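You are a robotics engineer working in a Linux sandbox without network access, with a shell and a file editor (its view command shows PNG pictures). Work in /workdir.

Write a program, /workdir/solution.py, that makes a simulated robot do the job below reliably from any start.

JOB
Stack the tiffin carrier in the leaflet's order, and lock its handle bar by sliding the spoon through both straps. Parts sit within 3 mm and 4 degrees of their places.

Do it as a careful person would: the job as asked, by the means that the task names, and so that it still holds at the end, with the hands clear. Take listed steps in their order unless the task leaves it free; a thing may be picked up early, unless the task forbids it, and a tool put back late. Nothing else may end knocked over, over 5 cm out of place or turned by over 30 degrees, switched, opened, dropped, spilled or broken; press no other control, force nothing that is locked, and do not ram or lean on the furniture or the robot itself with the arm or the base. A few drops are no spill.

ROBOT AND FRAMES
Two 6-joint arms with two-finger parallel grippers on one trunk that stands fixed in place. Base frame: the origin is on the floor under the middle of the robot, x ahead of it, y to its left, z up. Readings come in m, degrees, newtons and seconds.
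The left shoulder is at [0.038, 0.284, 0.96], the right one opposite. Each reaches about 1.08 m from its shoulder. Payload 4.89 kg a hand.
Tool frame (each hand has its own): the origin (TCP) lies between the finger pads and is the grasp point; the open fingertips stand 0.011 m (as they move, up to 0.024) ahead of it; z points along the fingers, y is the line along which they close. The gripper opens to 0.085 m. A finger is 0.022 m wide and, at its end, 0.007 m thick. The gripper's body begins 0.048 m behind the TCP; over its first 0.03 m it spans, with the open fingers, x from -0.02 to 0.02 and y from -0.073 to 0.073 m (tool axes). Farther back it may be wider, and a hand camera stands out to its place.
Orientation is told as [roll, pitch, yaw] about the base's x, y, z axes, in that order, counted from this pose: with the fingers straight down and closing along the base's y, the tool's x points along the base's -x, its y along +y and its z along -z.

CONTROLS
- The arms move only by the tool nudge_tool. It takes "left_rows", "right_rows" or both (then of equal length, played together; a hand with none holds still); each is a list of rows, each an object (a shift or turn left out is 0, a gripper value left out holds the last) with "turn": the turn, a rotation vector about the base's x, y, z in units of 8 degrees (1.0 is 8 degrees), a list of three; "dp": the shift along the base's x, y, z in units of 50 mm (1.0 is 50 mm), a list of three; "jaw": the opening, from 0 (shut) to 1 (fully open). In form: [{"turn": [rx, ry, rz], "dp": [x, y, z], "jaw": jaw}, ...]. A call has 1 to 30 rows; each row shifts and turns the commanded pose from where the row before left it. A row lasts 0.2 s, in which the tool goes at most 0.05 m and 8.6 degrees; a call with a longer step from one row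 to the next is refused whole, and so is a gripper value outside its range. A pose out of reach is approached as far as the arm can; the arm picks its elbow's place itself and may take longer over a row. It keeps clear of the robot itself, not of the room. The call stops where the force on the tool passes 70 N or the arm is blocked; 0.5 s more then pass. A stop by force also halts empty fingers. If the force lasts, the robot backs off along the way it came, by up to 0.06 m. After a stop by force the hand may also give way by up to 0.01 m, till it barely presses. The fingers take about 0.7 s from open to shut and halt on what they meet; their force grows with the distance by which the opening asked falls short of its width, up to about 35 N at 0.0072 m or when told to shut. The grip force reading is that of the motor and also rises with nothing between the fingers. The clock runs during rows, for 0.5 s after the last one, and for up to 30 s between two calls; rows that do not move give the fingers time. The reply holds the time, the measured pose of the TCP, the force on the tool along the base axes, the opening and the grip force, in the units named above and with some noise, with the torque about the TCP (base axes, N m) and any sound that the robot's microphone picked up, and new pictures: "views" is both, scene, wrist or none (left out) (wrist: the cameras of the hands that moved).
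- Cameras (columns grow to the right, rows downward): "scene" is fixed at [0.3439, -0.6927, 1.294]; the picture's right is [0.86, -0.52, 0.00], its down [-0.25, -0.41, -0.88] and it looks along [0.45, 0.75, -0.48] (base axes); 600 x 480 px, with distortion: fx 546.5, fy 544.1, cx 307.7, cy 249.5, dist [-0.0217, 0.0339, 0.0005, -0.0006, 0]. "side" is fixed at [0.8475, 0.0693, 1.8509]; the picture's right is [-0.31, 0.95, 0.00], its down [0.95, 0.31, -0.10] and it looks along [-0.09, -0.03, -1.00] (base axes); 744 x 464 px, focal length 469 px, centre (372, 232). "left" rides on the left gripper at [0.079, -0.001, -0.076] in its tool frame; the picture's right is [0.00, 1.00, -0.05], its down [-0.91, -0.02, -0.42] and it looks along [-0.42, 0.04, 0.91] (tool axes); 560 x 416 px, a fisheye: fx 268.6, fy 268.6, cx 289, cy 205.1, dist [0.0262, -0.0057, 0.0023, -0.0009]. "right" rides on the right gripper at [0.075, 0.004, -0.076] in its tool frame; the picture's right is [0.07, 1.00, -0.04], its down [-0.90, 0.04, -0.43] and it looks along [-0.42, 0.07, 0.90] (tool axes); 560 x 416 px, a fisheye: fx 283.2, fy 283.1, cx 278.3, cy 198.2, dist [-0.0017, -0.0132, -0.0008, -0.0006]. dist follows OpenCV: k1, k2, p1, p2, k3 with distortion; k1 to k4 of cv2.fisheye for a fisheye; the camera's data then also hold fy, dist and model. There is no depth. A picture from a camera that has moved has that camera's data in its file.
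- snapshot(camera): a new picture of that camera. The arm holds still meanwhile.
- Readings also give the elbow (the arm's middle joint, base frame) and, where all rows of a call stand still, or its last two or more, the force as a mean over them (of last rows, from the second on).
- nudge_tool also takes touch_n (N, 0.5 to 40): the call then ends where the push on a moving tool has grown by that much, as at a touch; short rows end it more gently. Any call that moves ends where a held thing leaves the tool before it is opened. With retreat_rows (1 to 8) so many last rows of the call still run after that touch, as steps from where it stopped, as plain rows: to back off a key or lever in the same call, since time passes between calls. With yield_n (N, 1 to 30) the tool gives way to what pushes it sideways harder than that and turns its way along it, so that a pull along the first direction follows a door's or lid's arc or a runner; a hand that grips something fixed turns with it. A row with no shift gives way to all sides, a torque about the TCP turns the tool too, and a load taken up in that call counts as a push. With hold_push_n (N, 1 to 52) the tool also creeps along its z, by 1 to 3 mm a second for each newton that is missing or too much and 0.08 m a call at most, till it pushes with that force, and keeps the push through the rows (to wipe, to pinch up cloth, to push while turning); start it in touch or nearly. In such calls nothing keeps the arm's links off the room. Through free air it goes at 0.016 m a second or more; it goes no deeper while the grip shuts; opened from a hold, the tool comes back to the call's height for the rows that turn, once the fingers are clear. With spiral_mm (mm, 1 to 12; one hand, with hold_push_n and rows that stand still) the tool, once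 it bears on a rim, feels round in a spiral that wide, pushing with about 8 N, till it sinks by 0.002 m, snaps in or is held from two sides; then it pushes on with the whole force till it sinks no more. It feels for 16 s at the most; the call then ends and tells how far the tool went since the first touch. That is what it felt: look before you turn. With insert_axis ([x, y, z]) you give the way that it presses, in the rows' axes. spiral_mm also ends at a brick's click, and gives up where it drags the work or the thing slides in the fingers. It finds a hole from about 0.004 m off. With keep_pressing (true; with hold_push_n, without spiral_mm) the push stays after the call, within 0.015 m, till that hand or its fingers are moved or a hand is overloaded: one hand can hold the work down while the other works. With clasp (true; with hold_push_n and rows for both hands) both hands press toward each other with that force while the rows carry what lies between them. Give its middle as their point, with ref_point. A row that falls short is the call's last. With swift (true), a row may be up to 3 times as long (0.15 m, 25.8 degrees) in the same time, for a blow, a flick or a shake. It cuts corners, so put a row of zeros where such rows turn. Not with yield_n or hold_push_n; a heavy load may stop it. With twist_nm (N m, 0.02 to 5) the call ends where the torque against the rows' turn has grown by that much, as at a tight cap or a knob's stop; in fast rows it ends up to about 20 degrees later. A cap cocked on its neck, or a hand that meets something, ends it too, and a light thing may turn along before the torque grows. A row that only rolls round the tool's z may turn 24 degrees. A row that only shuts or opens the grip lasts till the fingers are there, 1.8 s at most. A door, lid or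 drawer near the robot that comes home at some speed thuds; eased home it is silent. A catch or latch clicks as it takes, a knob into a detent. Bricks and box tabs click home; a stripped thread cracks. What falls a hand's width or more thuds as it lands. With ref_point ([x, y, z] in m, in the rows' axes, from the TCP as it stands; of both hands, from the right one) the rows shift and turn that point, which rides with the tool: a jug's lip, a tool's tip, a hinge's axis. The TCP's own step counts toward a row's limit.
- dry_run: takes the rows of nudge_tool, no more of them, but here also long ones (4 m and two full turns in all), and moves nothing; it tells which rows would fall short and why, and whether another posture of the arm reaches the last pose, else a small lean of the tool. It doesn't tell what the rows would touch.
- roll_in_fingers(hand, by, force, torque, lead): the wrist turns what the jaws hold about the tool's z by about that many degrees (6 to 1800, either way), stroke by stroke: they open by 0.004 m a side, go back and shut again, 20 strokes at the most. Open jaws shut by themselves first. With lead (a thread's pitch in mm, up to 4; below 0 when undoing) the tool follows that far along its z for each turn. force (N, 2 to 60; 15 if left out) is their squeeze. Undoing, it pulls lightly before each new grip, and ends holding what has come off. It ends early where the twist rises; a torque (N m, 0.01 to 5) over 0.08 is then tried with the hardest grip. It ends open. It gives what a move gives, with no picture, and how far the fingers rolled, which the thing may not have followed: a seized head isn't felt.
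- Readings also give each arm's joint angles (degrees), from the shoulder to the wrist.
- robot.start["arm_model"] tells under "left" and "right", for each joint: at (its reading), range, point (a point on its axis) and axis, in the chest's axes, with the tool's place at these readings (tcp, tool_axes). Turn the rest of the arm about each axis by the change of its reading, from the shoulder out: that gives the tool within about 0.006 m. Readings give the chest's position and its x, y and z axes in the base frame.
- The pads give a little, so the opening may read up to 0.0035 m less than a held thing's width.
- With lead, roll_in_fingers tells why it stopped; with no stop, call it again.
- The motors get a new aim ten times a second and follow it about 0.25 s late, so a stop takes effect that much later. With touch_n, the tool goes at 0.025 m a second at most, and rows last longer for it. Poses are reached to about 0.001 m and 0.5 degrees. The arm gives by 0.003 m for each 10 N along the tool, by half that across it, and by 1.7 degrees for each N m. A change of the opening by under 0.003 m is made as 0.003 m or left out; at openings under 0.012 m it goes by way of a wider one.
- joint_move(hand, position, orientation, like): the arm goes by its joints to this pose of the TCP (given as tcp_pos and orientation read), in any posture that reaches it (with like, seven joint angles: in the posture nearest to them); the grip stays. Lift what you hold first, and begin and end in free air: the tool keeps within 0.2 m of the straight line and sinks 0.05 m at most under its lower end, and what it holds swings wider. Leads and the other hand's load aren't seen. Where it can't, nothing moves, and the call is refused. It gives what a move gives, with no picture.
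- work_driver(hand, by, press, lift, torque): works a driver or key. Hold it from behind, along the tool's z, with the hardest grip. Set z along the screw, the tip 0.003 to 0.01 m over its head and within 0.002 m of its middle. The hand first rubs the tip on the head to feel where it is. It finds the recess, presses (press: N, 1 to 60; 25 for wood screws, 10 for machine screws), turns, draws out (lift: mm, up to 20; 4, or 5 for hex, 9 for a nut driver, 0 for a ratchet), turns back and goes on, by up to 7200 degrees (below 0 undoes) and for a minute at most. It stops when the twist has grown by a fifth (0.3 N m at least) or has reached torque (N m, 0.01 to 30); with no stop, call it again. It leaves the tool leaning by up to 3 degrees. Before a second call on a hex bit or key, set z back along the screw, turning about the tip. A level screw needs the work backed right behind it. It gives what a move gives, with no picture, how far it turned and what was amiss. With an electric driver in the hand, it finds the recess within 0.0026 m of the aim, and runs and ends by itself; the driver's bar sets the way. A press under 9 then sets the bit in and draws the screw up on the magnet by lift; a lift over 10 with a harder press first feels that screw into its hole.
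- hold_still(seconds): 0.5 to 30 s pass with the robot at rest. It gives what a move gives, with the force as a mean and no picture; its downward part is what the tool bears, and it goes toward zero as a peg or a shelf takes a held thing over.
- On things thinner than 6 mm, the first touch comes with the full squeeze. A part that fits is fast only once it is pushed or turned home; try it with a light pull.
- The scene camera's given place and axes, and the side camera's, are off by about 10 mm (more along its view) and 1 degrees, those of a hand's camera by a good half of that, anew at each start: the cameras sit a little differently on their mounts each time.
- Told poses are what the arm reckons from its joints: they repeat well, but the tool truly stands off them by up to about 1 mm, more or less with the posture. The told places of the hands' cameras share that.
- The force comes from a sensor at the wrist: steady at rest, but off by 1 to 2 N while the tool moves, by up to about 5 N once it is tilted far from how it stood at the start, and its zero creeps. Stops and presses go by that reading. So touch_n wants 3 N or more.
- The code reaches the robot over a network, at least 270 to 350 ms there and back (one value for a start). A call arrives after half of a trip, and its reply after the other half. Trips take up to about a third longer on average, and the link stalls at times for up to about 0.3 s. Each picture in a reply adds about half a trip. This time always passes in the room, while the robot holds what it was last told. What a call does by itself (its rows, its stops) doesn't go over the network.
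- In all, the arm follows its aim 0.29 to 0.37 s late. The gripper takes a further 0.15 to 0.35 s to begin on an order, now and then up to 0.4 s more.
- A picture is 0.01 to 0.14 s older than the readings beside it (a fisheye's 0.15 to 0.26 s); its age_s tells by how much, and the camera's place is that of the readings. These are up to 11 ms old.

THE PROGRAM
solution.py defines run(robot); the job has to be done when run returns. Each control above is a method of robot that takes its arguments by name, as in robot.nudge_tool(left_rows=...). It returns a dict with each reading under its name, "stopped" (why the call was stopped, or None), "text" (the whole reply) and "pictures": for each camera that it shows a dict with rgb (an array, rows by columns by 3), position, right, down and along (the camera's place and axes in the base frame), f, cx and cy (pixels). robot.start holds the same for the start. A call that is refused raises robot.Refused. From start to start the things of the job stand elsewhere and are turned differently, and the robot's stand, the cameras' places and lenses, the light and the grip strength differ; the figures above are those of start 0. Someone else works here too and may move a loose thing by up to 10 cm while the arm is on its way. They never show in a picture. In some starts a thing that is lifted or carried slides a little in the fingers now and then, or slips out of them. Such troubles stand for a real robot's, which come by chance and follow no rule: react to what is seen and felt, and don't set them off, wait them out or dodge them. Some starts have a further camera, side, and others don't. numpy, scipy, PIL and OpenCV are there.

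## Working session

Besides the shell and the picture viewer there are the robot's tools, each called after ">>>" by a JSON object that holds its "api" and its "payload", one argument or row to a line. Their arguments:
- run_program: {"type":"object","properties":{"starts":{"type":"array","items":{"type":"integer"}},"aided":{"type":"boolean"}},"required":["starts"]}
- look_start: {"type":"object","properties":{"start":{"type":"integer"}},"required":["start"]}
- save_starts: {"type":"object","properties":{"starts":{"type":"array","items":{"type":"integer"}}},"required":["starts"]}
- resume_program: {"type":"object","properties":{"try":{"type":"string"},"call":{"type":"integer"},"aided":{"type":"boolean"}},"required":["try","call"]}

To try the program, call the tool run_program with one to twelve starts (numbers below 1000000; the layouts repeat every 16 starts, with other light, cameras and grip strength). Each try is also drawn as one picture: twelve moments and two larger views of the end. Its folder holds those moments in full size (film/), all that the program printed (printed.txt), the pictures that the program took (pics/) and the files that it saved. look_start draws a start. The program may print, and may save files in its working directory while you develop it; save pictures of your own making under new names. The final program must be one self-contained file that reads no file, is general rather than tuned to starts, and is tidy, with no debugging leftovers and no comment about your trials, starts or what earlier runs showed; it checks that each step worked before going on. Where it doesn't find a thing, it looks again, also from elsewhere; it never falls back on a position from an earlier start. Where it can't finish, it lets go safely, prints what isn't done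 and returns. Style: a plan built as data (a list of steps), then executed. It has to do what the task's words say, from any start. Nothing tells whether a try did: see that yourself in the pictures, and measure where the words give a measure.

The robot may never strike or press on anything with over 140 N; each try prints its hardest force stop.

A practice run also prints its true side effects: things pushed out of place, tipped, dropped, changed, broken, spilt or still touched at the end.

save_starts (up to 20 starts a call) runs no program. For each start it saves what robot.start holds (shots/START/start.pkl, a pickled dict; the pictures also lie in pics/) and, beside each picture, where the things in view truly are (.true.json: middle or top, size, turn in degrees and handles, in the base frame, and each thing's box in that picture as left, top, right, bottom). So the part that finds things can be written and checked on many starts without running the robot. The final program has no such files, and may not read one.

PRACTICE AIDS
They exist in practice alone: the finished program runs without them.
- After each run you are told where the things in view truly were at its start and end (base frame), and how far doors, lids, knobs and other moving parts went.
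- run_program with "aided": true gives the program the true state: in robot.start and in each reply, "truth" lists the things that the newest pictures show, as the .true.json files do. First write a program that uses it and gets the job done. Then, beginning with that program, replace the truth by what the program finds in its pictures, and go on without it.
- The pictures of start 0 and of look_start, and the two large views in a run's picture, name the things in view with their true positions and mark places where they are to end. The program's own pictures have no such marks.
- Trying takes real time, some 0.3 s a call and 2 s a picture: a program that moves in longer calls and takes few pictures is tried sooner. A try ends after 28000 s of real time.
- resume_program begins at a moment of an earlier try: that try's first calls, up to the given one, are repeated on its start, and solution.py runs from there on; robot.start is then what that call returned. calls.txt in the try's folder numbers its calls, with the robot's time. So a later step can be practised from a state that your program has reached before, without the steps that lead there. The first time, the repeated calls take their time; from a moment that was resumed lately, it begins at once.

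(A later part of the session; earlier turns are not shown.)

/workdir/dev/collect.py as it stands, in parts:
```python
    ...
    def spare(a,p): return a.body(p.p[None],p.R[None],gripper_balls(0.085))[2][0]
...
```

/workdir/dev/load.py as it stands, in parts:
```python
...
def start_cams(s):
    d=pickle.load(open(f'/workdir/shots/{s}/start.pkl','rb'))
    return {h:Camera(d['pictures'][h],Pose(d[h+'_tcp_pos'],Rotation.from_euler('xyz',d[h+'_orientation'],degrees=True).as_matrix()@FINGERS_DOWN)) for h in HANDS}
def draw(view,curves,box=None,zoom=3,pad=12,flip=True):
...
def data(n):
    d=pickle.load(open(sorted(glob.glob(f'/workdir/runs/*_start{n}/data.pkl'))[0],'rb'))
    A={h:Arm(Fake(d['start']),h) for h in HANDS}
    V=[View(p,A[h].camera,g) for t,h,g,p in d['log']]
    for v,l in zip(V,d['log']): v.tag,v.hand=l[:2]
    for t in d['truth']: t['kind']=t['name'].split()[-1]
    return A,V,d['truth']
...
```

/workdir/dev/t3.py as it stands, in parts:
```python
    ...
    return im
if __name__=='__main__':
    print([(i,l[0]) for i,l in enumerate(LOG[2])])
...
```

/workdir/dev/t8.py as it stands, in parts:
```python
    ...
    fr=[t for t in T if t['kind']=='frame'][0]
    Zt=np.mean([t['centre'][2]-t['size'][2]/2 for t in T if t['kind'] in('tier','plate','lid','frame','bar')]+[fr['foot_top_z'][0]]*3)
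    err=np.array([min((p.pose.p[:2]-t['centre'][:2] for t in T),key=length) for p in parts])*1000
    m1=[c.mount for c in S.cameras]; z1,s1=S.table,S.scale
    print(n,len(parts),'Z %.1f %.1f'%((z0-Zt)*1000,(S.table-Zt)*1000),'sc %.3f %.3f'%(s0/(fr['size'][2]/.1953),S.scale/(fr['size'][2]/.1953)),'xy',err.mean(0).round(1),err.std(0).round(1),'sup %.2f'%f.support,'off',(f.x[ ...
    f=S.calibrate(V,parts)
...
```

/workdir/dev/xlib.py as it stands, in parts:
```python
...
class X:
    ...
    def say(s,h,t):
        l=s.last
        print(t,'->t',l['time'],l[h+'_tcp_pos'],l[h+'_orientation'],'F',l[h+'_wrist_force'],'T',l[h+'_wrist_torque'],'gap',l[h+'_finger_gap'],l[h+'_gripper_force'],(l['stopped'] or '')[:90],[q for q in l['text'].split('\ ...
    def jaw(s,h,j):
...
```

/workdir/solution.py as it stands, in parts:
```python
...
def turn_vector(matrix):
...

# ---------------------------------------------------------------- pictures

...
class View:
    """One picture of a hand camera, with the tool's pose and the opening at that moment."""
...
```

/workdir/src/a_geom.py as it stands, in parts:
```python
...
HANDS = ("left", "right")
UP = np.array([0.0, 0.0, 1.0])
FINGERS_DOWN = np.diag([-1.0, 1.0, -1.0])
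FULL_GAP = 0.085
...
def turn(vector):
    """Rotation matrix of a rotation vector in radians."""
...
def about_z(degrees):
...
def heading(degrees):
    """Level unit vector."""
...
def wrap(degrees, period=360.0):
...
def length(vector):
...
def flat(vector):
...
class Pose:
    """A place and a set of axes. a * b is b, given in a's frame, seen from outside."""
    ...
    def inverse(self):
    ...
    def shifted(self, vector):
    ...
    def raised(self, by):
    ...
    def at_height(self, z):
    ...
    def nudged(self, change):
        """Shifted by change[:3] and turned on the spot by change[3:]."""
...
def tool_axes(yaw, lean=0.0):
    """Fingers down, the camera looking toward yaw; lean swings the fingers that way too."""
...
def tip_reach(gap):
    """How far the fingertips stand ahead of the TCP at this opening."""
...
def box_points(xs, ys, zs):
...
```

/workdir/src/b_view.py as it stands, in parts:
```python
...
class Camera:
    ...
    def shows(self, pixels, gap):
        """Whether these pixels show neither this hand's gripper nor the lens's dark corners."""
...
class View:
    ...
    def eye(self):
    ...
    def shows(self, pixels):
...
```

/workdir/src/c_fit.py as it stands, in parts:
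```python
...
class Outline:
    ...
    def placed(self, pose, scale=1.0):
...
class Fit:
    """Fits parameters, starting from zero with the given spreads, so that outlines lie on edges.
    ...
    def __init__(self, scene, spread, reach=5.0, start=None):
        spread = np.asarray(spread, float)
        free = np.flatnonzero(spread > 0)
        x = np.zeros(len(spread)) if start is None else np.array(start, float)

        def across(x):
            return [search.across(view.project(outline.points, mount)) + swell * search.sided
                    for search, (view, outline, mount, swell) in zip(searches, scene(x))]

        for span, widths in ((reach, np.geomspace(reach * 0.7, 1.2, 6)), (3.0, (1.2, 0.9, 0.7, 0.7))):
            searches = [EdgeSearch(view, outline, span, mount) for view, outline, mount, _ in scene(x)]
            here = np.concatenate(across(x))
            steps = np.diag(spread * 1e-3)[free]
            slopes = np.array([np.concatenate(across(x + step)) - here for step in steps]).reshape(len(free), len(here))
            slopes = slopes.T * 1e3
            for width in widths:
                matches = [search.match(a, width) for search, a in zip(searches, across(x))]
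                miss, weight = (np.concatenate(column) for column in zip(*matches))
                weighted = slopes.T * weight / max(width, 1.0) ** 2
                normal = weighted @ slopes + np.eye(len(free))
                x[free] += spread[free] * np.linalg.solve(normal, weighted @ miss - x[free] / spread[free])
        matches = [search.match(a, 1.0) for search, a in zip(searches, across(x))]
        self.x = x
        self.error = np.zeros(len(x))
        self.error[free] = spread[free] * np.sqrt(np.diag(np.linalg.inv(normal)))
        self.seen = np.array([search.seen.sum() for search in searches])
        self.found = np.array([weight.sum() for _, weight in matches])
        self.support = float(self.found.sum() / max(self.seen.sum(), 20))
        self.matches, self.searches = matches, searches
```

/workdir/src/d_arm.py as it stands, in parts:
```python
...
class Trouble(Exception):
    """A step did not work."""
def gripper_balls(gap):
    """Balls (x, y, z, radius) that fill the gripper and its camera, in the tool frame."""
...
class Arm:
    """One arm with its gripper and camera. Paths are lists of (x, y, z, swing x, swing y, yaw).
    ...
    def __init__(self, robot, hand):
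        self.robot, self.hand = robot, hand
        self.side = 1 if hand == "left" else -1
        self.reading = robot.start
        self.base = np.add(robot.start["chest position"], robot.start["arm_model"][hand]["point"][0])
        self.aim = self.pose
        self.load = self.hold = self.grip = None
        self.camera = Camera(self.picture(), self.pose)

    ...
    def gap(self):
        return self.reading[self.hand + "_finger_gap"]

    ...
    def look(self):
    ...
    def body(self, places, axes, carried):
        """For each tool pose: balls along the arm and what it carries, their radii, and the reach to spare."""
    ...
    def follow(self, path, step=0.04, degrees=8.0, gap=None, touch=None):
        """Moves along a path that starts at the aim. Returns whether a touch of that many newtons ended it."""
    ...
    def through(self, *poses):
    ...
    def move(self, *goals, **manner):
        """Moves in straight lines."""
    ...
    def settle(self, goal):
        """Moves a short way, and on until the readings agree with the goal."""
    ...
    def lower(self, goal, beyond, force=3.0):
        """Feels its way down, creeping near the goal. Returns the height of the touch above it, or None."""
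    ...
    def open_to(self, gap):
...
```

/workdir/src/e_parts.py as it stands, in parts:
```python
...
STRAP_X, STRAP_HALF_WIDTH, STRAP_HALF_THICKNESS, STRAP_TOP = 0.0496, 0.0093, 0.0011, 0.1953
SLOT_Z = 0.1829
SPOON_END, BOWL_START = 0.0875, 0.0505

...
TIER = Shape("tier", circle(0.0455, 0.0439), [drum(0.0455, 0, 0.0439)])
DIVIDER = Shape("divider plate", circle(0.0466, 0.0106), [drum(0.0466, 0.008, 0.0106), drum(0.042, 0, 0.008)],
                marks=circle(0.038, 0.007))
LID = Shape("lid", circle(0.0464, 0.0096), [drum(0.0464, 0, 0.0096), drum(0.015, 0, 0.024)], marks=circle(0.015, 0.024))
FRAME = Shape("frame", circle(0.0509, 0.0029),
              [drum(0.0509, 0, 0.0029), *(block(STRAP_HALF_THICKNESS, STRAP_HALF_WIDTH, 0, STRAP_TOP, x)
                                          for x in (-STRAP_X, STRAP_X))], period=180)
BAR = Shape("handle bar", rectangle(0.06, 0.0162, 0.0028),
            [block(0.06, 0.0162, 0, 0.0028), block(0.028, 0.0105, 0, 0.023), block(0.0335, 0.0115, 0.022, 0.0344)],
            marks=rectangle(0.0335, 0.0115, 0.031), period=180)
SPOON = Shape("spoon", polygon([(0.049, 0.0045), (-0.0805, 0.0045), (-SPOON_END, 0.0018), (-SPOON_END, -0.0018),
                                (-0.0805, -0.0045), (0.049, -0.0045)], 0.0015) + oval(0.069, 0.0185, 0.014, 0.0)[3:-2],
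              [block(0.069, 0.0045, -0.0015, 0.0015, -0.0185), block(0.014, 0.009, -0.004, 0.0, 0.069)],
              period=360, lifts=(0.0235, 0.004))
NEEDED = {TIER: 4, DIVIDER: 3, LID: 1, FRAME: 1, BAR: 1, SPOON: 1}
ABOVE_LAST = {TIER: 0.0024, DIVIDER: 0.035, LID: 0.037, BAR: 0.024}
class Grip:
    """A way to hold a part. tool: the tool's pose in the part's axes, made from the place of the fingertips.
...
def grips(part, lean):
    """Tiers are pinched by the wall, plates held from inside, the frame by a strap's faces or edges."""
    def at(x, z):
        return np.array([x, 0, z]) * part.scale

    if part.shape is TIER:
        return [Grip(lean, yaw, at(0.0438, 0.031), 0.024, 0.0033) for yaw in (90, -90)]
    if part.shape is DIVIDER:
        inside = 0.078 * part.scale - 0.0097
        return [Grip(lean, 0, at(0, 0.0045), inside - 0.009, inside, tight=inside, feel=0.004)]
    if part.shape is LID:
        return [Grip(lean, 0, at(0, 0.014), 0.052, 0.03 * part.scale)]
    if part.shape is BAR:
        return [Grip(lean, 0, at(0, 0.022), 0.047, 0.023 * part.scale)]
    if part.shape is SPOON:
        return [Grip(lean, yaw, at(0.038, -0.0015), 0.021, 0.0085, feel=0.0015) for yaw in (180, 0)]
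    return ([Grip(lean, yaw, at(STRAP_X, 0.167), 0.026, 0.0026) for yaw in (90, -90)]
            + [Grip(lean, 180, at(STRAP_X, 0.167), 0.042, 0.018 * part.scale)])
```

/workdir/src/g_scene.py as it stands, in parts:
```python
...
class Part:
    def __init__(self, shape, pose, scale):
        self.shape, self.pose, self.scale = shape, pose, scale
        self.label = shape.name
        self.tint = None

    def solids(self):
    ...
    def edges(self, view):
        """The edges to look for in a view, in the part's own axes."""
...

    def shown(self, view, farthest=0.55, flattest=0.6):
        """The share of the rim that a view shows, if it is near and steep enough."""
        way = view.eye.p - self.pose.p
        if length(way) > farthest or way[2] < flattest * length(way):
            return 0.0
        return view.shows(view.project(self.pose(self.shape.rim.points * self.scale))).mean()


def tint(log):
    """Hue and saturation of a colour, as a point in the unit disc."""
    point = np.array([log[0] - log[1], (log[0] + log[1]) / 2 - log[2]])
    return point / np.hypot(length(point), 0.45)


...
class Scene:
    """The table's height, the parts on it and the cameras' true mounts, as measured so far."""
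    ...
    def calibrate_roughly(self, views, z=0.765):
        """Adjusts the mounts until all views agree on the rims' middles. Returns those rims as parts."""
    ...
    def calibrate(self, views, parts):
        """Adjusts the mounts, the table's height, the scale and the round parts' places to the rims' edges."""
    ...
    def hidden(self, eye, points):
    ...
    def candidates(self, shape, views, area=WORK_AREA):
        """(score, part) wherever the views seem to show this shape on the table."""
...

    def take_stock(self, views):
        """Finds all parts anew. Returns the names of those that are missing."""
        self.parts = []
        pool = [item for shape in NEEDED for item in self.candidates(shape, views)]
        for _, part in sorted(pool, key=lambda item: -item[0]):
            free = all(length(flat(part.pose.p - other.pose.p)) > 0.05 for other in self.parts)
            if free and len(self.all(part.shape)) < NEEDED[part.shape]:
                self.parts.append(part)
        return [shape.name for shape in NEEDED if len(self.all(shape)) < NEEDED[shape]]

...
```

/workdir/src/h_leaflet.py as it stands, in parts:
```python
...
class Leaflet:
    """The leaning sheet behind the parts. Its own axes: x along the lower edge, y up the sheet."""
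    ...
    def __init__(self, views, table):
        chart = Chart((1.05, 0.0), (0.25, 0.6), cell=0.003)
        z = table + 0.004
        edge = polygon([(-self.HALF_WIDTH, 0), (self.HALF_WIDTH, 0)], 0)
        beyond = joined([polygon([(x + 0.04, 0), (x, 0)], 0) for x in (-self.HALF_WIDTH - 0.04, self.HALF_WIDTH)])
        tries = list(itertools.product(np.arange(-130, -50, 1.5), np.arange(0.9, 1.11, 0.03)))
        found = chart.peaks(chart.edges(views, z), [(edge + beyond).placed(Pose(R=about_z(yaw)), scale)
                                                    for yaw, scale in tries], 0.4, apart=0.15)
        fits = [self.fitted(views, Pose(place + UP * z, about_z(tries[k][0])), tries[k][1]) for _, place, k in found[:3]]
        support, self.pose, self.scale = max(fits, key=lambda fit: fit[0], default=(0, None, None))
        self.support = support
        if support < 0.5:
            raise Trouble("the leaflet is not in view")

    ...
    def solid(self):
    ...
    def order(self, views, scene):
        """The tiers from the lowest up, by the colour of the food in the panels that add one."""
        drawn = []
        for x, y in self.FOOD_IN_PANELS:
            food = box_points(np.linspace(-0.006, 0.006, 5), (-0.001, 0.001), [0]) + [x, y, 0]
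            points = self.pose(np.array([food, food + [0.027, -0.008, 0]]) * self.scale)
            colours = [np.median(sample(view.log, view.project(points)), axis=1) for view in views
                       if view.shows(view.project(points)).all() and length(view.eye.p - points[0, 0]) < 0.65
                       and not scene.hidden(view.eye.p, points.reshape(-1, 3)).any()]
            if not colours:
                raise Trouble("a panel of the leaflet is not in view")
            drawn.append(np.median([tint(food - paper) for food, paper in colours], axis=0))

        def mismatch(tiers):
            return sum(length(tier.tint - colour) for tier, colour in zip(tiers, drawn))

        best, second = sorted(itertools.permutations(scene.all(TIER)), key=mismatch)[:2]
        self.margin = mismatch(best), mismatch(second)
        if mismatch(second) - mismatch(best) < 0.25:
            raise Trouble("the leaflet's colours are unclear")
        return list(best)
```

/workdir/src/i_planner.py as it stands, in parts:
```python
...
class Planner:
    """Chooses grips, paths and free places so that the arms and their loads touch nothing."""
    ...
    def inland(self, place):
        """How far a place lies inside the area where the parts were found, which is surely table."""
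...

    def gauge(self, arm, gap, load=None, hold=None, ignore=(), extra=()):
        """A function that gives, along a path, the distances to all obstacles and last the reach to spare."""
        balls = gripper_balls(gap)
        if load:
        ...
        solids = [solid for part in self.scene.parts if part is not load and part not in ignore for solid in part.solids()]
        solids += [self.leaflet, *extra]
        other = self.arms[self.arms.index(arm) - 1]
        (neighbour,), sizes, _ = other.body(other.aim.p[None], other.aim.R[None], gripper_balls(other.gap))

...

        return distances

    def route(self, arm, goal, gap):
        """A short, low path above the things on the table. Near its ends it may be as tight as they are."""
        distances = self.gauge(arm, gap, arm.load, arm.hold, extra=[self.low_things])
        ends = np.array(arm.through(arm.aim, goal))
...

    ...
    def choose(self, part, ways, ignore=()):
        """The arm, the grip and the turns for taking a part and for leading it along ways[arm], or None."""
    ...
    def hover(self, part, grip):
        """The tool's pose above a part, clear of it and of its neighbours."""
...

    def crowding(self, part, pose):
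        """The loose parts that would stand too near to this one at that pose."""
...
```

```bash
cd /workdir && python - <<'EOF'
def sub(f,a,b):
    s=open(f).read(); assert s.count(a)==1,(f,a,s.count(a)); open(f,'w').write(s.replace(a,b))
s=open('src/i_planner.py').read()
s=s[:s.index('    def crowding(')]+'''    def crowding(self, part, places, margin=0.014):
        """For each of the scene's parts and each place: would this part come too near to it there?"""
        rim = np.vstack([part.shape.rim.points[::4], np.zeros(3)]) * part.scale @ part.pose.R.T
        points = (places[:, None] + rim) * [1, 1, 0]
        return np.array([np.min([solid.distance(points + solid.pose.p * UP) for solid in other.solids()], axis=(0, 2))
                         < (margin if other is not part else -1) for other in self.scene.parts])

    def lane_is_free(self, part, place):
        return not self.crowding(part, np.linspace(part.pose.p, place, 16)[1:], 0.005).any()

    def places(self, arms, height):
        """Places on the table, away from the spoon's rest, over which these arms can stand upright at that height."""
        grid = box_points(np.arange(0.6, 1.0, 0.01), np.arange(-0.6, 0.6, 0.01), [self.scene.table])
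        for arm in arms:
            axes = np.broadcast_to(tool_axes(-45 * arm.side), (len(grid), 3, 3))
            grid = grid[arm.body(grid + UP * height, axes, np.zeros((0, 4)))[2] > 0.012]
        return np.array([place for place in grid if self.inland(place) > 0 and length(place - self.spoon_rest) > 0.14])
'''
open('src/i_planner.py','w').write(s)

s=open('src/g_scene.py').read()
s=s[:s.index('    def take_stock(')]+'''    def take_stock(self, views, kept=()):
        """Finds all parts anew, but for those that are kept. Parts known before get their new poses."""
        found = list(kept)
        pool = [item for shape in NEEDED for item in self.candidates(shape, views)]
        for _, part in sorted(pool, key=lambda item: -item[0]):
            free = all(length(flat(part.pose.p - other.pose.p)) > 0.05 for other in found)
            if free and len(of_shape(found, part.shape)) < NEEDED[part.shape]:
                found.append(part)
        missing = [shape.name for shape in NEEDED if len(of_shape(found, shape)) < NEEDED[shape]]
        if missing:
            raise Trouble("not found: " + ", ".join(missing))
        self.parts = self.parts or found
        for shape in NEEDED:
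            old, new = (of_shape([part for part in parts if part not in kept], shape) for parts in (self.parts, found))
            for part, again in zip(old, min(itertools.permutations(new), key=lambda row: sum(map(Part.unlike, old, row)))):
                part.pose = again.pose

    def all(self, shape):
        return of_shape(self.parts, shape)

    def match(self, parts, views, spread, pivot=None, tries=10):
        """Fits one common motion of the parts to the views. Returns it, and how well the edges then fit.

        spread: how far off they may be, in mm along and in degrees about the pivot's axes.
        """
        pivot = pivot or Pose(parts[0].pose(UP * parts[0].shape.rim_z))
        spread = np.append(np.divide(spread[:3], 1000), np.radians(spread[3:]))
        outlines = [(view, part.edges(view).placed(part.pose), view.camera.swell[int(part.shape is TIER)])
                    for view in views for part in parts]
        outlines = [(view, outline[~self.hidden(view.eye.p, outline.points)], swell) for view, outline, swell in outlines]
        outlines = [item for item in outlines if len(item[1].points)]
        if not outlines:
            return Pose(), 0.0

        def motion(x):
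            return pivot * Pose().nudged(x) * pivot.inverse()

        def scene(x):
            moved = motion(x)
            return [(view, outline.placed(moved), None, swell) for view, outline, swell in outlines]

        starts = np.random.default_rng(0).normal(size=(tries, 6)) * spread * np.linspace(0, 1.5, tries)[:, None]
        fit = max((Fit(scene, spread, 5.0, start) for start in starts),
                  key=lambda fit: fit.support - 0.01 * np.sum((fit.x / np.maximum(spread, 1e-9)) ** 2))
        return motion(fit.x), fit.support
'''
open('src/g_scene.py','w').write(s)
sub('src/g_scene.py','''    def shown(self''','''    def unlike(self, other):
        return length(self.pose.p - other.pose.p) + 3 * length(self.tint - other.tint)

    def shown(self''')
sub('src/g_scene.py','self.tint = None','self.tint = np.zeros(2)')
sub('src/g_scene.py','''def tint(log):''','''def of_shape(parts, shape):
    return [part for part in parts if part.shape is shape]


def tint(log):''')
sub('src/c_fit.py','''        self.matches, self.searches = matches, searches
''','')
sub('src/h_leaflet.py','''        self.support = support
''','')
sub('src/h_leaflet.py','''        self.margin = mismatch(best), mismatch(second)
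''','')
sub('src/e_parts.py','SPOON_END, BOWL_START = 0.0875, 0.0505','SPOON_END, SPOON_HOME = 0.0875, 0.015')
EOF
cat > src/j_job.py <<'EOF'


# ---------------------------------------------------------------- handling

SURVEY = ((0.60, 0.36, 1.14, 0, 0), (0.78, 0.52, 1.12, -80, 0), (0.74, 0.30, 1.12, 0, -22),
          (0.77, 0.18, 1.12, -80, 0), (0.76, 0.14, 1.12, 70, 0), (0.70, 0.12, 1.10, 0, 30))


class Hands:
    """Looking, taking, carrying and setting down."""

    def __init__(self, robot):
        self.arms = [Arm(robot, hand) for hand in HANDS]
        self.scene = Scene([arm.camera for arm in self.arms])
        self.planner = None

    def other(self, arm):
        return self.arms[self.arms.index(arm) - 1]

    def travel(self, arm, goal, gap=FULL_GAP):
        if arm.load:
            arm.follow(self.planner.route(arm, goal, arm.gap), step=0.025, degrees=6)
        elif self.planner:
            arm.follow(self.planner.route(arm, goal, gap), gap=gap)
        else:
            arm.move(goal, gap=gap)

    def park(self, *arms):
        for arm in arms:
            rest = Pose([0.48, 0.36 * arm.side, 1.08], tool_axes(0))
            if length(arm.aim.p - rest.p) > 0.01:
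                self.travel(arm, rest)

    def look_from(self, arm, poses, gap=FULL_GAP):
        """A view from the first of these tool poses that has room."""
        distances = self.planner.gauge(arm, gap)
        for pose in poses:
            if distances(arm.through(pose)).min() > 0.012:
                self.travel(arm, pose, gap)
                return arm.look()
        raise Trouble(f"the {arm.hand} arm has no room to look")

    def overview(self, round_):
        """Views of the whole table, in each round from other places. SURVEY: the camera's x, y, z, yaw and lean."""
        self.park(*self.arms)
        shift = ((0, 0, 0), (-0.03, 0.06, 0), (-0.05, -0.04, 0.02))[round_ % 3]
        views = []
        for arm in self.arms:
            for *place, yaw, lean in SURVEY:
                axes = tool_axes(yaw * arm.side, lean)
                arm.move(Pose(np.add(place, shift) * [1, arm.side, 1] - axes @ arm.camera.mount.p, axes))
                views.append(arm.look())
            self.park(arm)
        return views

    def close_views(self, arm):
        """Views of a tier and a plate from near by, with the hand turned one way and the other."""
        views = []
        for shape, yaws in ((TIER, (70, 40, 10)), (DIVIDER, (-90, -60, -30))):
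            parts = sorted(self.scene.all(shape), key=lambda part: length(part.pose.p - arm.base))
            views.append(self.look_from(arm, [
                Pose(part.pose.p + UP * (shape.height + rise) - heading(yaw * arm.side) * 0.03, tool_axes(yaw * arm.side))
                for rise in (0.07, 0.12, 0.22) for yaw in yaws for part in parts]))
        self.park(arm)
        return views

    def locate(self, part, view):
        """Measures a resting part again."""
        spread = (4, 4, 1.5, 0, 0, 2) if part.shape is SPOON else (4, 4, 0.5, 0, 0, 3 * bool(part.shape.period))
        motion, support = self.scene.match([part], [view], spread)
        if support < 0.3:
            raise Trouble(f"the {part.label} is not where it was")
        part.pose = motion * part.pose

    def check_hold(self, arm, views):
        """Measures how the load lies in the fingers. Returns by how much its rim was off."""
        part, give = arm.load, 0.2 if arm.load.shape.period else 1.5
        tips = arm.pose * Pose(UP * (tip_reach(arm.gap) - 0.005))
        motion, support = self.scene.match([part], views, (3, 1, 3, give, 3, 0.2), tips, tries=16)
        if support < 0.3:
            arm.load = None
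            raise Trouble(f"the {part.label} is not in the fingers")
        rim = part.pose(part.shape.rim.points)
        part.pose = motion * part.pose
        arm.hold = arm.pose.inverse() * part.pose
        return np.linalg.norm(motion(rim) - rim, axis=1).max()

    def take(self, part, arm, grip, spin):
        """Grips a part where it lies."""
        self.park(self.other(arm))
        part.pose = part.pose * spin
        self.travel(arm, self.planner.hover(part, grip), grip.ready)
        self.locate(part, arm.look())
        arm.settle(self.planner.hover(part, grip))
        tool = part.pose * grip.tool
        longer = tip_reach(grip.ready) - tip_reach(grip.width)
        if (arm.lower(tool, grip.feel, force=3.5) or 0) > longer + 0.003:
            raise Trouble(f"the fingers met something above the {part.label}")
        if grip.feel:
            arm.move(arm.aim.raised(0.0003 - longer), gap=grip.width)
        arm.open_to(grip.tight)
        if abs(arm.gap - grip.width) > min(0.004, 0.6 * grip.width):
            raise Trouble(f"the fingers missed the {part.label}")
        arm.load, arm.grip, arm.hold = part, grip, grip.tool.inverse()

    def lift(self, arm):
        arm.move(arm.aim.raised(max(self.scene.table + 0.06 - arm.load.pose.p[2], 0.02)), step=0.01)
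        self.check_hold(arm, [arm.look()])

    def let_go(self, arm):
        """Opens the grip and draws the fingers out upward."""
        part, grip, arm.load = arm.load, arm.grip, None
        longer = tip_reach(grip.ready) - tip_reach(grip.width)
        if longer > 0.001:
            arm.move(arm.aim.raised(longer), gap=grip.ready)
        arm.open_to(grip.ready)
        arm.move(arm.aim.at_height(self.planner.hover(part, grip).p[2]), step=0.012)

    def relocate(self, part, poses):
        """Takes a part to the first of these poses that can be reached, skimming the table if its lane is free."""
        for pose in poses:
            choice = self.planner.choose(part, {arm: [pose.raised(0.06), pose] for arm in self.arms})
            if choice:
                break
        else:
            raise Trouble(f"the {part.label} is out of reach")
        arm, grip, taking, putting = choice
        self.take(part, arm, grip, taking)
        if not self.planner.lane_is_free(part, pose.p) or part.pose.p[2] > self.scene.table + 0.005:
            self.lift(arm)
            self.travel(arm, (pose * putting * arm.hold.inverse()).raised(0.06))
        else:
            arm.move(arm.aim.raised(0.005), step=0.003)
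            arm.move((pose * putting * arm.hold.inverse()).raised(0.005), step=0.015, degrees=5)
        arm.lower(pose * putting * arm.hold.inverse(), 0.004)
        self.let_go(arm)
        part.pose = pose * putting
        self.locate(part, arm.look())

    def set_aside(self, part, away_from):
        """Takes a part to a free place within easy reach."""
        arm = min(self.arms, key=lambda arm: length(part.pose.p - arm.base))
        places = self.planner.places([arm], 0.1)
        places = places[~self.planner.crowding(part, places).any(0) & (np.linalg.norm(places - away_from, axis=1) > 0.13)]
        near = sorted(places, key=lambda place: length(place - part.pose.p))[:60:4]
        near.sort(key=lambda place: not self.planner.lane_is_free(part, place))
        self.relocate(part, [Pose(place, about_z(part.pose.yaw)).raised(part.shape.lifts[-1]) for place in near])


# ---------------------------------------------------------------- the job's steps

class Job(Hands):
    def __init__(self, robot):
        super().__init__(robot)
        self.views, self.rounds = [], itertools.count()
        self.tiers, self.pile = [], []

    @property
    def frame(self):
        return self.scene.all(FRAME)[0]

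    def survey(self):
        """Calibrates the cameras, finds the parts and reads the leaflet."""
        self.views += self.overview(next(self.rounds))
        scene = self.scene
        scene.calibrate(self.views, scene.calibrate_roughly(self.views))
        scene.take_stock(self.views)
        leaflet = Leaflet(self.views, scene.table)
        self.tiers = leaflet.order(self.views, scene)
        self.planner = Planner(self.arms, scene, leaflet)
        close = [view for arm in self.arms for view in self.close_views(arm)]
        scene.calibrate(self.views + close, scene.all(TIER) + scene.all(DIVIDER))

    def free_spoon(self):
        """Lays the spoon aside if it rests on another part."""
        spoon = self.scene.all(SPOON)[0]
        if self.planner.crowding(spoon, spoon.pose.p[None], 0.0).any():
            self.set_aside(spoon, self.frame.pose.p)

    def stand_frame(self):
        """Stands the frame where both arms can work above it, a strap toward each."""
        frame, planner = self.frame, self.planner
        places = planner.places(self.arms, 0.26)
        distance = np.linalg.norm(places - frame.pose.p, axis=1)
        if distance.min() > 0.008 or abs(wrap(frame.pose.yaw - 90, 180)) > 10:
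            crowding = planner.crowding(frame, places)
            cost = (crowding.sum(0) + 0.1 * planner.crowding(frame, places, 0.03).sum(0) + distance
                    + 0.3 * np.array([not planner.lane_is_free(frame, place) for place in places]))
            best = cost.argmin()
            for part in itertools.compress(self.scene.parts, crowding[:, best]):
                self.set_aside(part, places[best])
            self.relocate(frame, [Pose(places[best], about_z(90))])
        self.pile = [frame]
        self.check_pile(self.arms[int(frame.pose.p[1] < 0)])

    def shift_pile(self, motion):
        for part in self.pile:
            part.pose = motion * part.pose

    def seat(self, pile):
        """Where the last part of a pile belongs."""
        return self.frame.pose * Pose(UP * self.scene.scale * sum(ABOVE_LAST[part.shape] for part in pile[1:]))

    def view_pile(self, arm):
        self.park(self.other(arm))
        top = self.frame.pose.p + UP * (STRAP_TOP * self.scene.scale + 0.06)
        return self.look_from(arm, [Pose(top - heading(0) * back, tool_axes(0, lean))
                                    for back, lean in ((0.025, 0), (0.05, 0), (0.08, 10), (0.11, 20))])

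    def check_pile(self, arm):
        """Measures the frame from above. Returns that view."""
        view = self.view_pile(arm)
        motion, support = self.scene.match([self.frame], [view], (2, 2, 0.3, 0, 0, 1.5))
        if support < 0.2:
            raise Trouble("the frame is not where it was")
        self.shift_pile(motion)
        return view

    def way_in(self, part):
        """Poses of a part outside the straps, above its seat and in it. Tiers come from the front, all else from above."""
        seat, scale = self.seat(self.pile + [part]), self.scene.scale
        if part.shape is TIER:
            above = seat.at_height(max(seat.p[2] + 0.02, self.scene.table + 0.06))
            front = min(seat.R[:, 1], -seat.R[:, 1], key=lambda way: way[0])
            return [above.shifted(front * 0.085), above, seat]
        return [seat.at_height(self.frame.pose.p[2] + STRAP_TOP * scale + 0.01), seat.raised(0.014), seat]

    def fetch(self, part, ways):
        """Lifts a part so that it can follow ways[arm]; if need be it is first brought nearer."""
        choice = self.planner.choose(part, ways, self.pile[-1:] if len(self.pile) > 1 else ())
        if not choice:
            self.set_aside(part, self.frame.pose.p)
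            choice = self.planner.choose(part, ways, self.pile[-1:] if len(self.pile) > 1 else ())
        if not choice:
            raise Trouble(f"no grip brings the {part.label} to its place")
        arm, grip, taking, putting = choice
        self.take(part, arm, grip, taking)
        self.lift(arm)
        return arm, putting

    def stack(self, shape):
        """Puts the next part of this shape on the pile."""
        loose = self.tiers if shape is TIER else sorted(
            self.scene.all(shape), key=lambda part: length(part.pose.p - self.frame.pose.p))
        part = next(part for part in loose if part not in self.pile)
        arm, spin = self.fetch(part, dict.fromkeys(self.arms, self.way_in(part)))

        def tool(stage):
            return self.way_in(part)[stage] * spin * arm.hold.inverse()

        self.travel(arm, tool(0))
        for _ in range(4):
            view = arm.look()
            self.check_hold(arm, [view])
            motion, support = self.scene.match(self.pile[-1:], [view], (2, 2, 0.5, 0, 0, 0))
            if support < 0.3:
                raise Trouble("the frame is not where it was")
            self.shift_pile(motion)
            arm.settle(tool(0))
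            if not arm.move(tool(1), step=0.005 if shape is not BAR else 0.0015, touch=3.5):
                if shape is not BAR:
                    self.check_hold(arm, [arm.look()])
                    arm.settle(tool(1))
                if (arm.lower(tool(2), 0.004) or 0) < 0.0025:
                    break
                arm.move(tool(1), step=0.005)
            arm.move(tool(0), step=0.01)
        else:
            raise Trouble(f"the {part.label} does not go into its seat")
        self.let_go(arm)
        view = self.check_pile(arm)
        seat = self.seat(self.pile + [part])
        part.pose = seat
        motion, support = self.scene.match([part], [view], (2, 2, 1.5, 1.5, 1.5, bool(shape.period)))
        part.pose = motion * part.pose
        self.pile.append(part)

    def spoon_pose(self, arm, out):
        """The spoon in line with both slots, its bowl toward an arm and its middle that far from the frame's."""
        frame = self.frame.pose
        if frame.R[1, 0] * arm.side < 0:
            frame = frame * Pose(R=about_z(180))
        return frame * Pose(np.array([out, 0, SLOT_Z]) * self.scene.scale)

    def thread_spoon(self):
        """Slides the spoon through both slots while the other hand's camera watches from the front."""
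        spoon, lid = self.scene.all(SPOON)[0], self.scene.all(LID)[0]
        stops = (0.165, 0.145, 0.12, 0.05, 0.027)
        arm = self.arms[int(spoon.pose.p[1] < 0)]
        motion, support = self.scene.match([lid], [self.view_pile(arm)], (2, 2, 0.5, 0, 0, 0))
        self.shift_pile(motion)
        self.fetch(spoon, {arm: [self.spoon_pose(arm, stops[0]), self.spoon_pose(arm, stops[-1])]})

        def tool(out):
            return self.spoon_pose(arm, out) * arm.hold.inverse()

        self.travel(arm, tool(stops[0]))
        helper, target = self.other(arm), self.spoon_pose(arm, 0.04)
        yaw = target.yaw - 80 * arm.side
        axes = tool_axes(yaw, 33)
        self.travel(helper, Pose(target.p - 0.22 * heading(yaw) + 0.155 * UP - axes @ helper.camera.mount.p, axes), 0.0)
        for here, there in zip(stops, stops[1:]):
            side = helper.look()
            motion, support = self.scene.match([lid], [side], (2, 2, 2, 0, 0, 0))
            side.tool = motion.inverse() * side.tool
            self.check_hold(arm, [arm.look(), side])
            arm.settle(tool(here))
            arm.move(tool(there), step=0.003, touch=3.0)
        helper.look()
        self.let_go(arm)
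        self.park(helper)

    def push_spoon_home(self):
        """Pushes on the spoon's end with shut fingers until it lies as the leaflet shows."""
        spoon = self.scene.all(SPOON)[0]
        arm = self.arms[int(spoon.pose.R[1, 0] < 0)]
        for _ in range(4):
            view = self.check_pile(arm)
            self.locate(spoon, view)
            home = self.spoon_pose(arm, SPOON_HOME)
            off = home.inverse()(spoon.pose.p)[0]
            if abs(off) < 0.0012:
                return
            end = np.sign(off) * (SPOON_END * spoon.scale + 0.011)
            start, finish = (home * Pose([end + x, 0, tip_reach(0) - 0.01], tool_axes(180)) for x in (off + np.sign(off) * 0.006, 0))
            self.travel(arm, start.raised(0.04), 0.0)
            arm.lower(start, 0.0)
            arm.settle(start)
            arm.move(finish, step=0.002, touch=3.0)
            arm.move(start, start, start.raised(0.05), step=0.01)
        raise Trouble("the spoon does not come to its place")

    def withdraw(self):
        self.park(*self.arms)

    def recover(self):
        raise Trouble("no recovery")


PLAN = [
    ("find the parts and read the leaflet", Job.survey),
    ("clear the spoon off the other parts", Job.free_spoon),
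    ("stand the frame within reach", Job.stand_frame),
    ("stack the first tier", Job.stack, TIER),
    ("stack the first divider plate", Job.stack, DIVIDER),
    ("stack the second tier", Job.stack, TIER),
    ("stack the second divider plate", Job.stack, DIVIDER),
    ("stack the third tier", Job.stack, TIER),
    ("stack the third divider plate", Job.stack, DIVIDER),
    ("stack the fourth tier", Job.stack, TIER),
    ("put on the lid", Job.stack, LID),
    ("put the handle bar over the straps", Job.stack, BAR),
    ("slide the spoon through both straps", Job.thread_spoon),
    ("push the spoon home", Job.push_spoon_home),
    ("take the hands clear", Job.withdraw),
]


def run(robot):
    job = Job(robot)
    for number, (name, action, *arguments) in enumerate(PLAN):
        try:
            action(job, *arguments)
        except (Trouble, robot.Refused) as trouble:
            print(f"Could not {name}: {trouble}.")
            return
    print("The tiffin carrier is stacked and locked.")
EOF
cat > dev/kin.py <<'EOF'
"kinematic dry test of the planner: perception replaced by truth"
from load import *
import time
class Bot:
    class Refused(Exception): pass
    def __init__(s,start):
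        s.start=start; s.r=dict(start); s.t=0; s.calls=0
        s.P={h:Pose(start[h+'_tcp_pos'],Rotation.from_euler('xyz',start[h+'_orientation'],degrees=True).as_matrix()@FINGERS_DOWN) for h in HANDS}
    def snapshot(s,camera): return s.start
    def nudge_tool(s,**k):
        h='left' if 'left_rows' in k else 'right'; s.r=dict(s.r,stopped=None); a=s.job.arms[HANDS.index(h)]; s.t+=0.85; s.calls+=1
        for r in k[h+'_rows']:
            s.t+=0.2
            s.P[h]=s.P[h].nudged(np.r_[np.array(r.get('dp',[0,0,0]))*.05,np.radians(r.get('turn',[0,0,0]))*8])
            if 'jaw' in r: s.r[h+'_finger_gap']=max(r['jaw']*.085,s.w)
            sp=a.body(s.P[h].p[None],s.P[h].R[None],np.zeros((0,4)))[2][0]
            if sp<-0.003: s.ev.append('REACH%.3f'%sp)
        s.r[h+'_tcp_pos']=s.P[h].p; s.r[h+'_orientation']=Rotation.from_matrix(s.P[h].R@FINGERS_DOWN).as_euler('xyz',degrees=True)
        return s.r
KIND={'tier':TIER,'plate':DIVIDER,'lid':LID,'frame':FRAME,'bar':BAR,'spoon':SPOON}
def trial(n,jitter=None):
    d=pickle.load(open(sorted(glob.glob(f'/workdir/runs/*_start{n}/data.pkl'))[0],'rb')); T=d['truth']
    b=Bot(d['start']); b.w=0; b.ev=[]; J=b.job=Job(b); S=J.scene
    fr=[t for t in T if 'frame' in t['name']][0]; S.table=fr['foot_top_z'][0]; S.scale=fr['size'][2]/.1953
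    for t in T:
        k=t['name'].split()[-1]
        if k in KIND: S.parts.append(Part(KIND[k],Pose([*t['centre'][:2],S.table+(0.0235 if k=='spoon' else 0)],about_z(t['yaw'] if KIND[k].period else 0)),S.scale)); S.parts[-1].label=t['name']
        if k=='leaflet':
            L=Leaflet.__new__(Leaflet); L.scale=t['size'][0]/.421; L.pose=Pose([*t['centre'][:2],S.table],about_z(t['yaw']))*Pose([0,-t['size'][1]/2,0],turn([np.radians(60.4),0,0]))
    J.tiers=sorted(S.all(TIER),key=lambda p:'tlgc'.index(p.label[0]))
    J.planner=Planner(J.arms,S,L)
    if jitter is not None:
        g=np.random.default_rng(jitter*100+n); g.shuffle(J.tiers)
        for p in S.parts*2:
            old=p.pose; p.pose=Pose(old.p+flat(g.normal(size=3))*0.025,about_z(g.uniform(0,360) if p.shape.period else 0))
            if J.planner.crowding(p,p.pose.p[None],0.008).any() or not 0.63<p.pose.p[0]<(0.93 if p.shape is FRAME else 0.97): p.pose=old
        J.planner=Planner(J.arms,S,L)
    S.match=lambda *a,**k:(Pose(),1.0)
    class FV: tool=Pose()
    for a in J.arms: a.look=lambda:FV()
    take=J.take
    def tk(part,arm,grip,spin):
        b.w=grip.width if not grip.tight else 0; b.ev.append('%s%s%s'%(part.shape.name[0],arm.hand[0].upper(),grip.lean or '')+('e' if part.shape is FRAME and grip.width>0.01 else '')); take(part,arm,grip,spin); b.w=0
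    J.take=tk
    lift=J.lift
    def lf(arm): b.ev[-1]+='^'; lift(arm)
    J.lift=lf
    t0=time.time(); J.park(*J.arms)
    for name,f,*a in PLAN[1:]:
        try:
            if f is Job.push_spoon_home:
                c=[0]; 
                def loc(p,v):
                    c[0]+=1
                    if c[0]>1: p.pose=J.spoon_pose(J.arms[int(p.pose.R[1,0]<0)],SPOON_HOME)
                J.locate=loc
            f(J,*a)
        except Trouble as e: b.ev.append('FAIL %s: %s'%(name,e)); break
    print(n-32,J.frame.pose.p[:2],' '.join(b.ev),'| %d calls %.0f s cpu %.0f'%(b.calls,b.t,time.time()-t0),flush=True)
    return J
if __name__=='__main__':
    for j in eval(sys.argv[2]) if len(sys.argv)>2 else [None]:
        for n in eval(sys.argv[1]): trial(n+32,j)
EOF
cd dev && export OMP_NUM_THREADS=1 OPENBLAS_NUM_THREADS=1; (timeout 560 python kin.py 'range(0,8)' > /tmp/k1 2>&1 &  timeout 560 python kin.py 'range(8,16)' > /tmp/k2 2>&1; wait); cut -c1-250 /tmp/k1 /tmp/k2
```

```text
0 [0.75 0.07] fL tL^ dL^ tL^ dL^ tL^ dL^ tL^ lR8 lR^ hL hL^ sR^ | 184 calls 442 s cpu 11
1 [0.77 0.04] tR fL tL^ dR16 dR^ tR8^ dL dL^ tL^ dL^ tL^ lL34^ hL^ sR^ | 198 calls 479 s cpu 13
2 [0.74 0.09] fLe tL^ dL^ tL^ dR dR^ tR^ dL dL^ tL^ lR lR^ hL hL^ sR^ | 208 calls 494 s cpu 13
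3 [0.717 0.094] tL^ dL^ tL^ dR dR^ tR8^ dL dL^ tL^ lR8 lR^ FAIL put the handle bar over the straps: the handle bar is out of reach | 148 calls 352 s cpu 14
4 [0.72 0.11] fL^ tL^ dL^ tL^ dL^ tL^ dR8 dR^ tR^ lR^ hL hL^ sR^ | 186 calls 451 s cpu 14
5 [ 0.78 -0.04] fL8e tR^ dR^ tR^ dL dL^ tL^ dL^ tL^ lR lR^ hL hL^ sR^ | 198 calls 482 s cpu 13
6 [ 0.69 -0.01] fLe^ tR^ dR8 dR^ tR^ dL dL^ tR tR^ dL dL^ tL^ lR lR^ hL hL^ sR^ | 230 calls 544 s cpu 22
7 [ 0.724 -0.031] tR^ dL16 dL^ tL^ dR24 dR^ tR^ dL dL^ tL8^ lR lR^ hL hL^ sR^ | 212 calls 509 s cpu 14
8 [0.75 0.07] tL fL tL^ dL^ tL^ dL^ tL^ dL^ tL^ lR16 lR^ hL hL^ sR^ | 193 calls 471 s cpu 13
9 [0.79 0.01] fL tL^ dR8 dR^ tR^ dL dL^ tL^ dL^ tL^ lR lR^ hL hL^ sR^ | 208 calls 492 s cpu 12
10 [0.79 0.01] fL16 tL^ dR8 dR^ tR^ dL dL^ tL^ dL^ tL^ lL34^ hL^ sR^ | 189 calls 463 s cpu 12
11 [0.8 0. ] fRe tL24^ dL^ tL^ dR dR^ tR^ dL8 dL^ tL^ lR lR^ hL hL^ sR^ | 209 calls 502 s cpu 13
12 [ 0.74 -0.09] fR tR^ dR^ tR^ dL dL^ tR tR^ dL dL^ tL^ lR lR^ hL hL^ sR^ | 218 calls 515 s cpu 17
13 [0.75 0.06] sR^ fLe tL^ dL^ tL^ dR16^ dR^ tR^ dL dL^ tL16^ lR lR^ hL hL^ sR^ | 220 calls 536 s cpu 15
14 [0.74 0.05] fL tL8^ dL8 dL^ tL^ dL^ tL^ dL^ tL^ lR lR^ hL hL^ sR^ | 196 calls 472 s cpu 13
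15 [0.8 0. ] fRe tL^ dL8 dL^ tL24^ dL^ tL^ dR dR^ tR^ lR^ hL hL^ sR^ | 198 calls 477 s cpu 13
```

```bash
cd /workdir && cat > dev/ed.py <<'EOF'
def sub(f,a,b):
    f='/workdir/'+(f if '/' in f else __import__('glob').glob('/workdir/src/'+f+'_*')[0][9:])
    s=open(f).read(); assert s.count(a)==1,(f,a,s.count(a)); open(f,'w').write(s.replace(a,b))
def cut(f,a,b,new):
    f=__import__('glob').glob('/workdir/src/'+f+'_*')[0]
    s=open(f).read(); assert s.count(a)==1,(f,a,s.count(a)); i=s.index(a); j=s.index(b,i+1) if b else len(s); open(f,'w').write(s[:i]+new+s[j:])
EOF
cd dev && python - <<'EOF'
from ed import *
sub('d','''        self.aim = self.pose
        self.load =''','''        self.aim, self.rest = self.pose, Pose([0.48, 0.36 * self.side, 1.08], tool_axes(0))
        self.load =''')
sub('j','''            rest = Pose([0.48, 0.36 * arm.side, 1.08], tool_axes(0))
            if length(arm.aim.p - rest.p) > 0.01:
                self.travel(arm, rest)''','''            if length(arm.aim.p - arm.rest.p) > 0.01:
                self.travel(arm, arm.rest)''')
sub('i','''ignore=(), extra=()):
        """A function that gives, along a path, the distances to all obstacles and last the reach to spare."""''','''ignore=(), now=False):
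        """A function that gives, along a path, the distances to all obstacles and last the reach to spare.

        now: for travel at this moment, with the other arm where it is and not where it rests.
        """''')
sub('i','''        solids += [self.leaflet, *extra]''','''        solids += [self.leaflet, self.low_things] if now else [self.leaflet]''')
sub('i','''        (neighbour,), sizes, _ = other.body(other.aim.p[None], other.aim.R[None], gripper_balls(other.gap))''','''        stand = other.aim if now else other.rest
        (neighbour,), sizes, _ = other.body(stand.p[None], stand.R[None], gripper_balls(other.gap))''')
sub('i','extra=[self.low_things])','now=True)')
EOF
cat > k.sh <<'EOF'
cd /workdir/dev; export OMP_NUM_THREADS=1 OPENBLAS_NUM_THREADS=1; (timeout 570 python kin.py 'range(0,8)' $1 > /tmp/k1 2>&1 &  timeout 570 python kin.py 'range(8,16)' $1 > /tmp/k2 2>&1; wait); cut -c1-250 /tmp/k1 /tmp/k2
EOF
sh k.sh
```

```text
0 [0.75 0.07] fL tL^ dL^ tR^ dL^ tR^ dL^ tL^ lR8^ hL^ sR^ | 170 calls 426 s cpu 10
1 [0.77 0.04] tR fL tR^ dR^ tL^ dL^ tL^ dL^ tR^ lR^ hL^ sR^ | 178 calls 442 s cpu 12
2 [0.74 0.09] fLe tR^ dL^ tL^ dR^ tL^ dL^ tR^ lR^ hL^ sR^ | 170 calls 428 s cpu 10
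3 [0.717 0.094] tL^ dL^ tR^ dR^ tL^ dL^ tL^ lR8^ FAIL put the handle bar over the straps: the handle bar is out of reach | 117 calls 294 s cpu 13
4 [0.72 0.11] fL^ tR^ dL^ tL^ dL^ tL^ dR8^ tL^ lR^ hL^ sR^ | 170 calls 431 s cpu 13
5 [ 0.78 -0.04] fL8e tR^ dR^ tR^ dL^ tL^ dL^ tL^ lR^ hL^ sR^ | 169 calls 430 s cpu 11
6 [ 0.69 -0.01] fLe^ tR^ dR8 dR^ tL^ dL^ tR^ dL^ tL^ lR^ hL^ sR^ | 182 calls 461 s cpu 19
7 [ 0.724 -0.031] tL^ dL^ tL^ dR^ tR^ dL^ tR^ lR^ hL^ sR^ | 161 calls 414 s cpu 12
8 [0.75 0.07] tL fL tR^ dR^ tL^ dL^ tR^ dL^ tL^ lR16^ hL^ sR^ | 179 calls 451 s cpu 11
9 [0.79 0.01] fL tL^ dR^ tL^ dL^ tL^ dL^ tR^ lR^ hL^ sR^ | 168 calls 420 s cpu 10
10 [0.79 0.01] fL16 tR^ dR^ tL^ dL^ tL^ dL^ tR^ lR^ hL^ sR^ | 169 calls 430 s cpu 11
11 [0.8 0. ] fRe tR^ dL^ tL^ dR^ tL^ dL8^ tR^ lR^ hL^ sR^ | 171 calls 438 s cpu 10
12 [ 0.74 -0.09] fR tL^ dR^ tR^ dL^ tR^ dL^ tL^ lR^ hL^ sR^ | 171 calls 436 s cpu 11
13 [0.75 0.06] sR^ fLe tL^ dL^ tR^ dR16^ dR^ tL^ dL^ tR^ lR^ hL^ sR^ | 191 calls 482 s cpu 13
14 [0.74 0.05] fL tR^ dR8 dL^ tL^ dL^ tL^ dL^ tR^ lR^ hL^ sR^ | 179 calls 443 s cpu 12
15 [0.8 0. ] fRe tR^ dL8 dL^ tR^ dL^ tR^ dR^ tL^ lR^ hL^ sR^ | 184 calls 464 s cpu 12
```

```bash
cd /workdir/dev && python - <<'EOF'
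from ed import *
sub('e','''        return [Grip(lean, 0, at(0, 0.022), 0.047, 0.023 * part.scale)]''','''        by_the_ends = [Grip(lean, 90, at(0, 0.022), FULL_GAP, 0.067 * part.scale)] if lean > 20 else []
        return [Grip(lean, 0, at(0, 0.022), 0.047, 0.023 * part.scale)] + by_the_ends''')
EOF
python kin.py '[3]'
cat > trace.py <<'EOF'


# ================= development tracing (never part of the final file)
import pickle, sys, time, traceback
_run = run
def run(robot):
    F = open('log.txt', 'w'); D = dict(pics=[], fits=[], start=dict(robot.start)); now = [0]
    def say(*a): print('%5.0f' % now[0], *a, file=F, flush=True)
    def mm(v, k=1000): return '[' + ' '.join('%.1f' % (x * k) for x in v) + ']'
    def caller(n=2): return sys._getframe(n).f_code.co_name
    def true_of(part, truth):
        k = part.shape.name.split()[-1]
        c = part.pose(UP * (part.shape.height * part.scale / 2 if part.shape is not SPOON else -0.002))
        ts = [t for t in truth or [] if t['name'].split()[-1] == k]
        if not ts: return 'no truth'
        t = min(ts, key=lambda t: length(c - t['centre']))
        return 'err %s yaw %.1f tilt %.1f/%s' % (mm(c - t['centre']), wrap(part.pose.yaw - t['yaw'], part.shape.period) if part.shape.period else 0, part.pose.tilt, t['tilt'])
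    def look(self):
        r = self.robot.snapshot(camera=self.hand); p = r['pictures'][self.hand]
        v = View(p, self.camera, self.gap); v.truth = r.get('truth'); v.n = len(D['pics'])
        D['pics'].append((caller(), self.hand, self.gap, dict(p, rgb=cv2.imencode('.png', p['rgb'])[1]), v.truth))
        return v
    Arm.look = look
    _match = Scene.match
    def match(self, parts, views, spread, pivot=None, **k):
        m, s = _match(self, parts, views, spread, pivot, **k)
        p = parts[0]; q = Part(p.shape, m * p.pose, p.scale)
        D['fits'].append(dict(who=caller(), parts=[self.parts.index(p) if p in self.parts else -1 for p in parts], views=[v.n for v in views], tools=[(v.tool.p, v.tool.R) for v in views], spread=spread, pivot=pivot and (pivot.p, pivot.R), k=k,
                              state=[(p.shape.name, p.pose.p, p.pose.R) for p in self.parts], motion=(m.p, m.R), support=s))
        D['cal'] = dict(table=self.table, scale=self.scale, cams=[(c.mount.p, c.mount.R, c.swell) for c in self.cameras])
        say('  fit%d' % (len(D['fits']) - 1), caller(), p.shape.name.split()[-1], [v.n for v in views], 'sup %.2f' % s, 'moved', mm(q.pose.p - p.pose.p), mm(turn_vector(m.R), 57.3), true_of(q, sum([v.truth or [] for v in views], [])))
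        return m, s
    Scene.match = match
    _play = Arm.play
    def play(self, rows, **o):
        try: return _play(self, rows, **o)
        finally:
            r = self.reading; now[0] = r['time']
            extra = [l for l in r['text'].split('\n') if 'sound' in l or 'heard' in l]
            if extra or r['stopped'] and 'as much as was asked' not in r['stopped']: say('  STOP', self.hand, r['stopped'], extra, r[self.hand + '_wrist_force'])
    Arm.play = play
    def traced(cls, name, after):
        f = getattr(cls, name)
        def g(self, *a, **k):
            if after is None: say(name, *[getattr(x, 'name', None) or getattr(x, 'label', None) or getattr(x, 'hand', None) or ('lean%d' % x.lean if isinstance(x, Grip) else '') for x in a])
            try: r = f(self, *a, **k)
            except Trouble as e:
                if after is None: say('  TROUBLE', name, e)
                raise
            if after and after(self, r, *a): say('  ' + name, after(self, r, *a))
            return r
        setattr(cls, name, g); return f, g
    traced(Arm, 'settle', lambda s, r, g, *a: length(s.pose.p - g.p) > 0.0005 and mm(s.pose.p - g.p))
    traced(Arm, 'lower', lambda s, r, g, *a: '%s %s F %s' % (r is not None, mm(s.pose.p - g.p), s.reading[s.hand + '_wrist_force']))
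    traced(Arm, 'move', lambda s, r, *a: r and caller(3) != 'lower' and 'TOUCH ' + mm(s.pose.p - a[-1].p))
    traced(Arm, 'open_to', lambda s, r, g: g == 0 and '%.1f' % (s.gap * 1000))
    for n in ('take', 'relocate', 'let_go', 'overview'): traced(Hands, n, None)
    swap = dict(traced(Job, n, None) for n in {s[1].__name__ for s in PLAN} | {'recover'})
    PLAN[:] = [(s[0], swap[s[1]], *s[2:]) for s in PLAN]
    try: _run(robot)
    except Exception: traceback.print_exc(file=F); print(traceback.format_exc()[-300:])
    finally:
        D['end'] = robot.snapshot(camera='scene').get('truth'); say('cpu %.0f' % time.process_time())
        pickle.dump(D, open('trace.pkl', 'wb')); F.close()
EOF
cd .. && cat src/*.py dev/trace.py > solution.py
```

```text
3 [0.717 0.094] tL^ dL^ tR^ dR^ tL^ dL^ tL^ lR8^ hL24 FAIL put the handle bar over the straps: the fingers met something above the handle bar | 121 calls 306 s cpu 12
```

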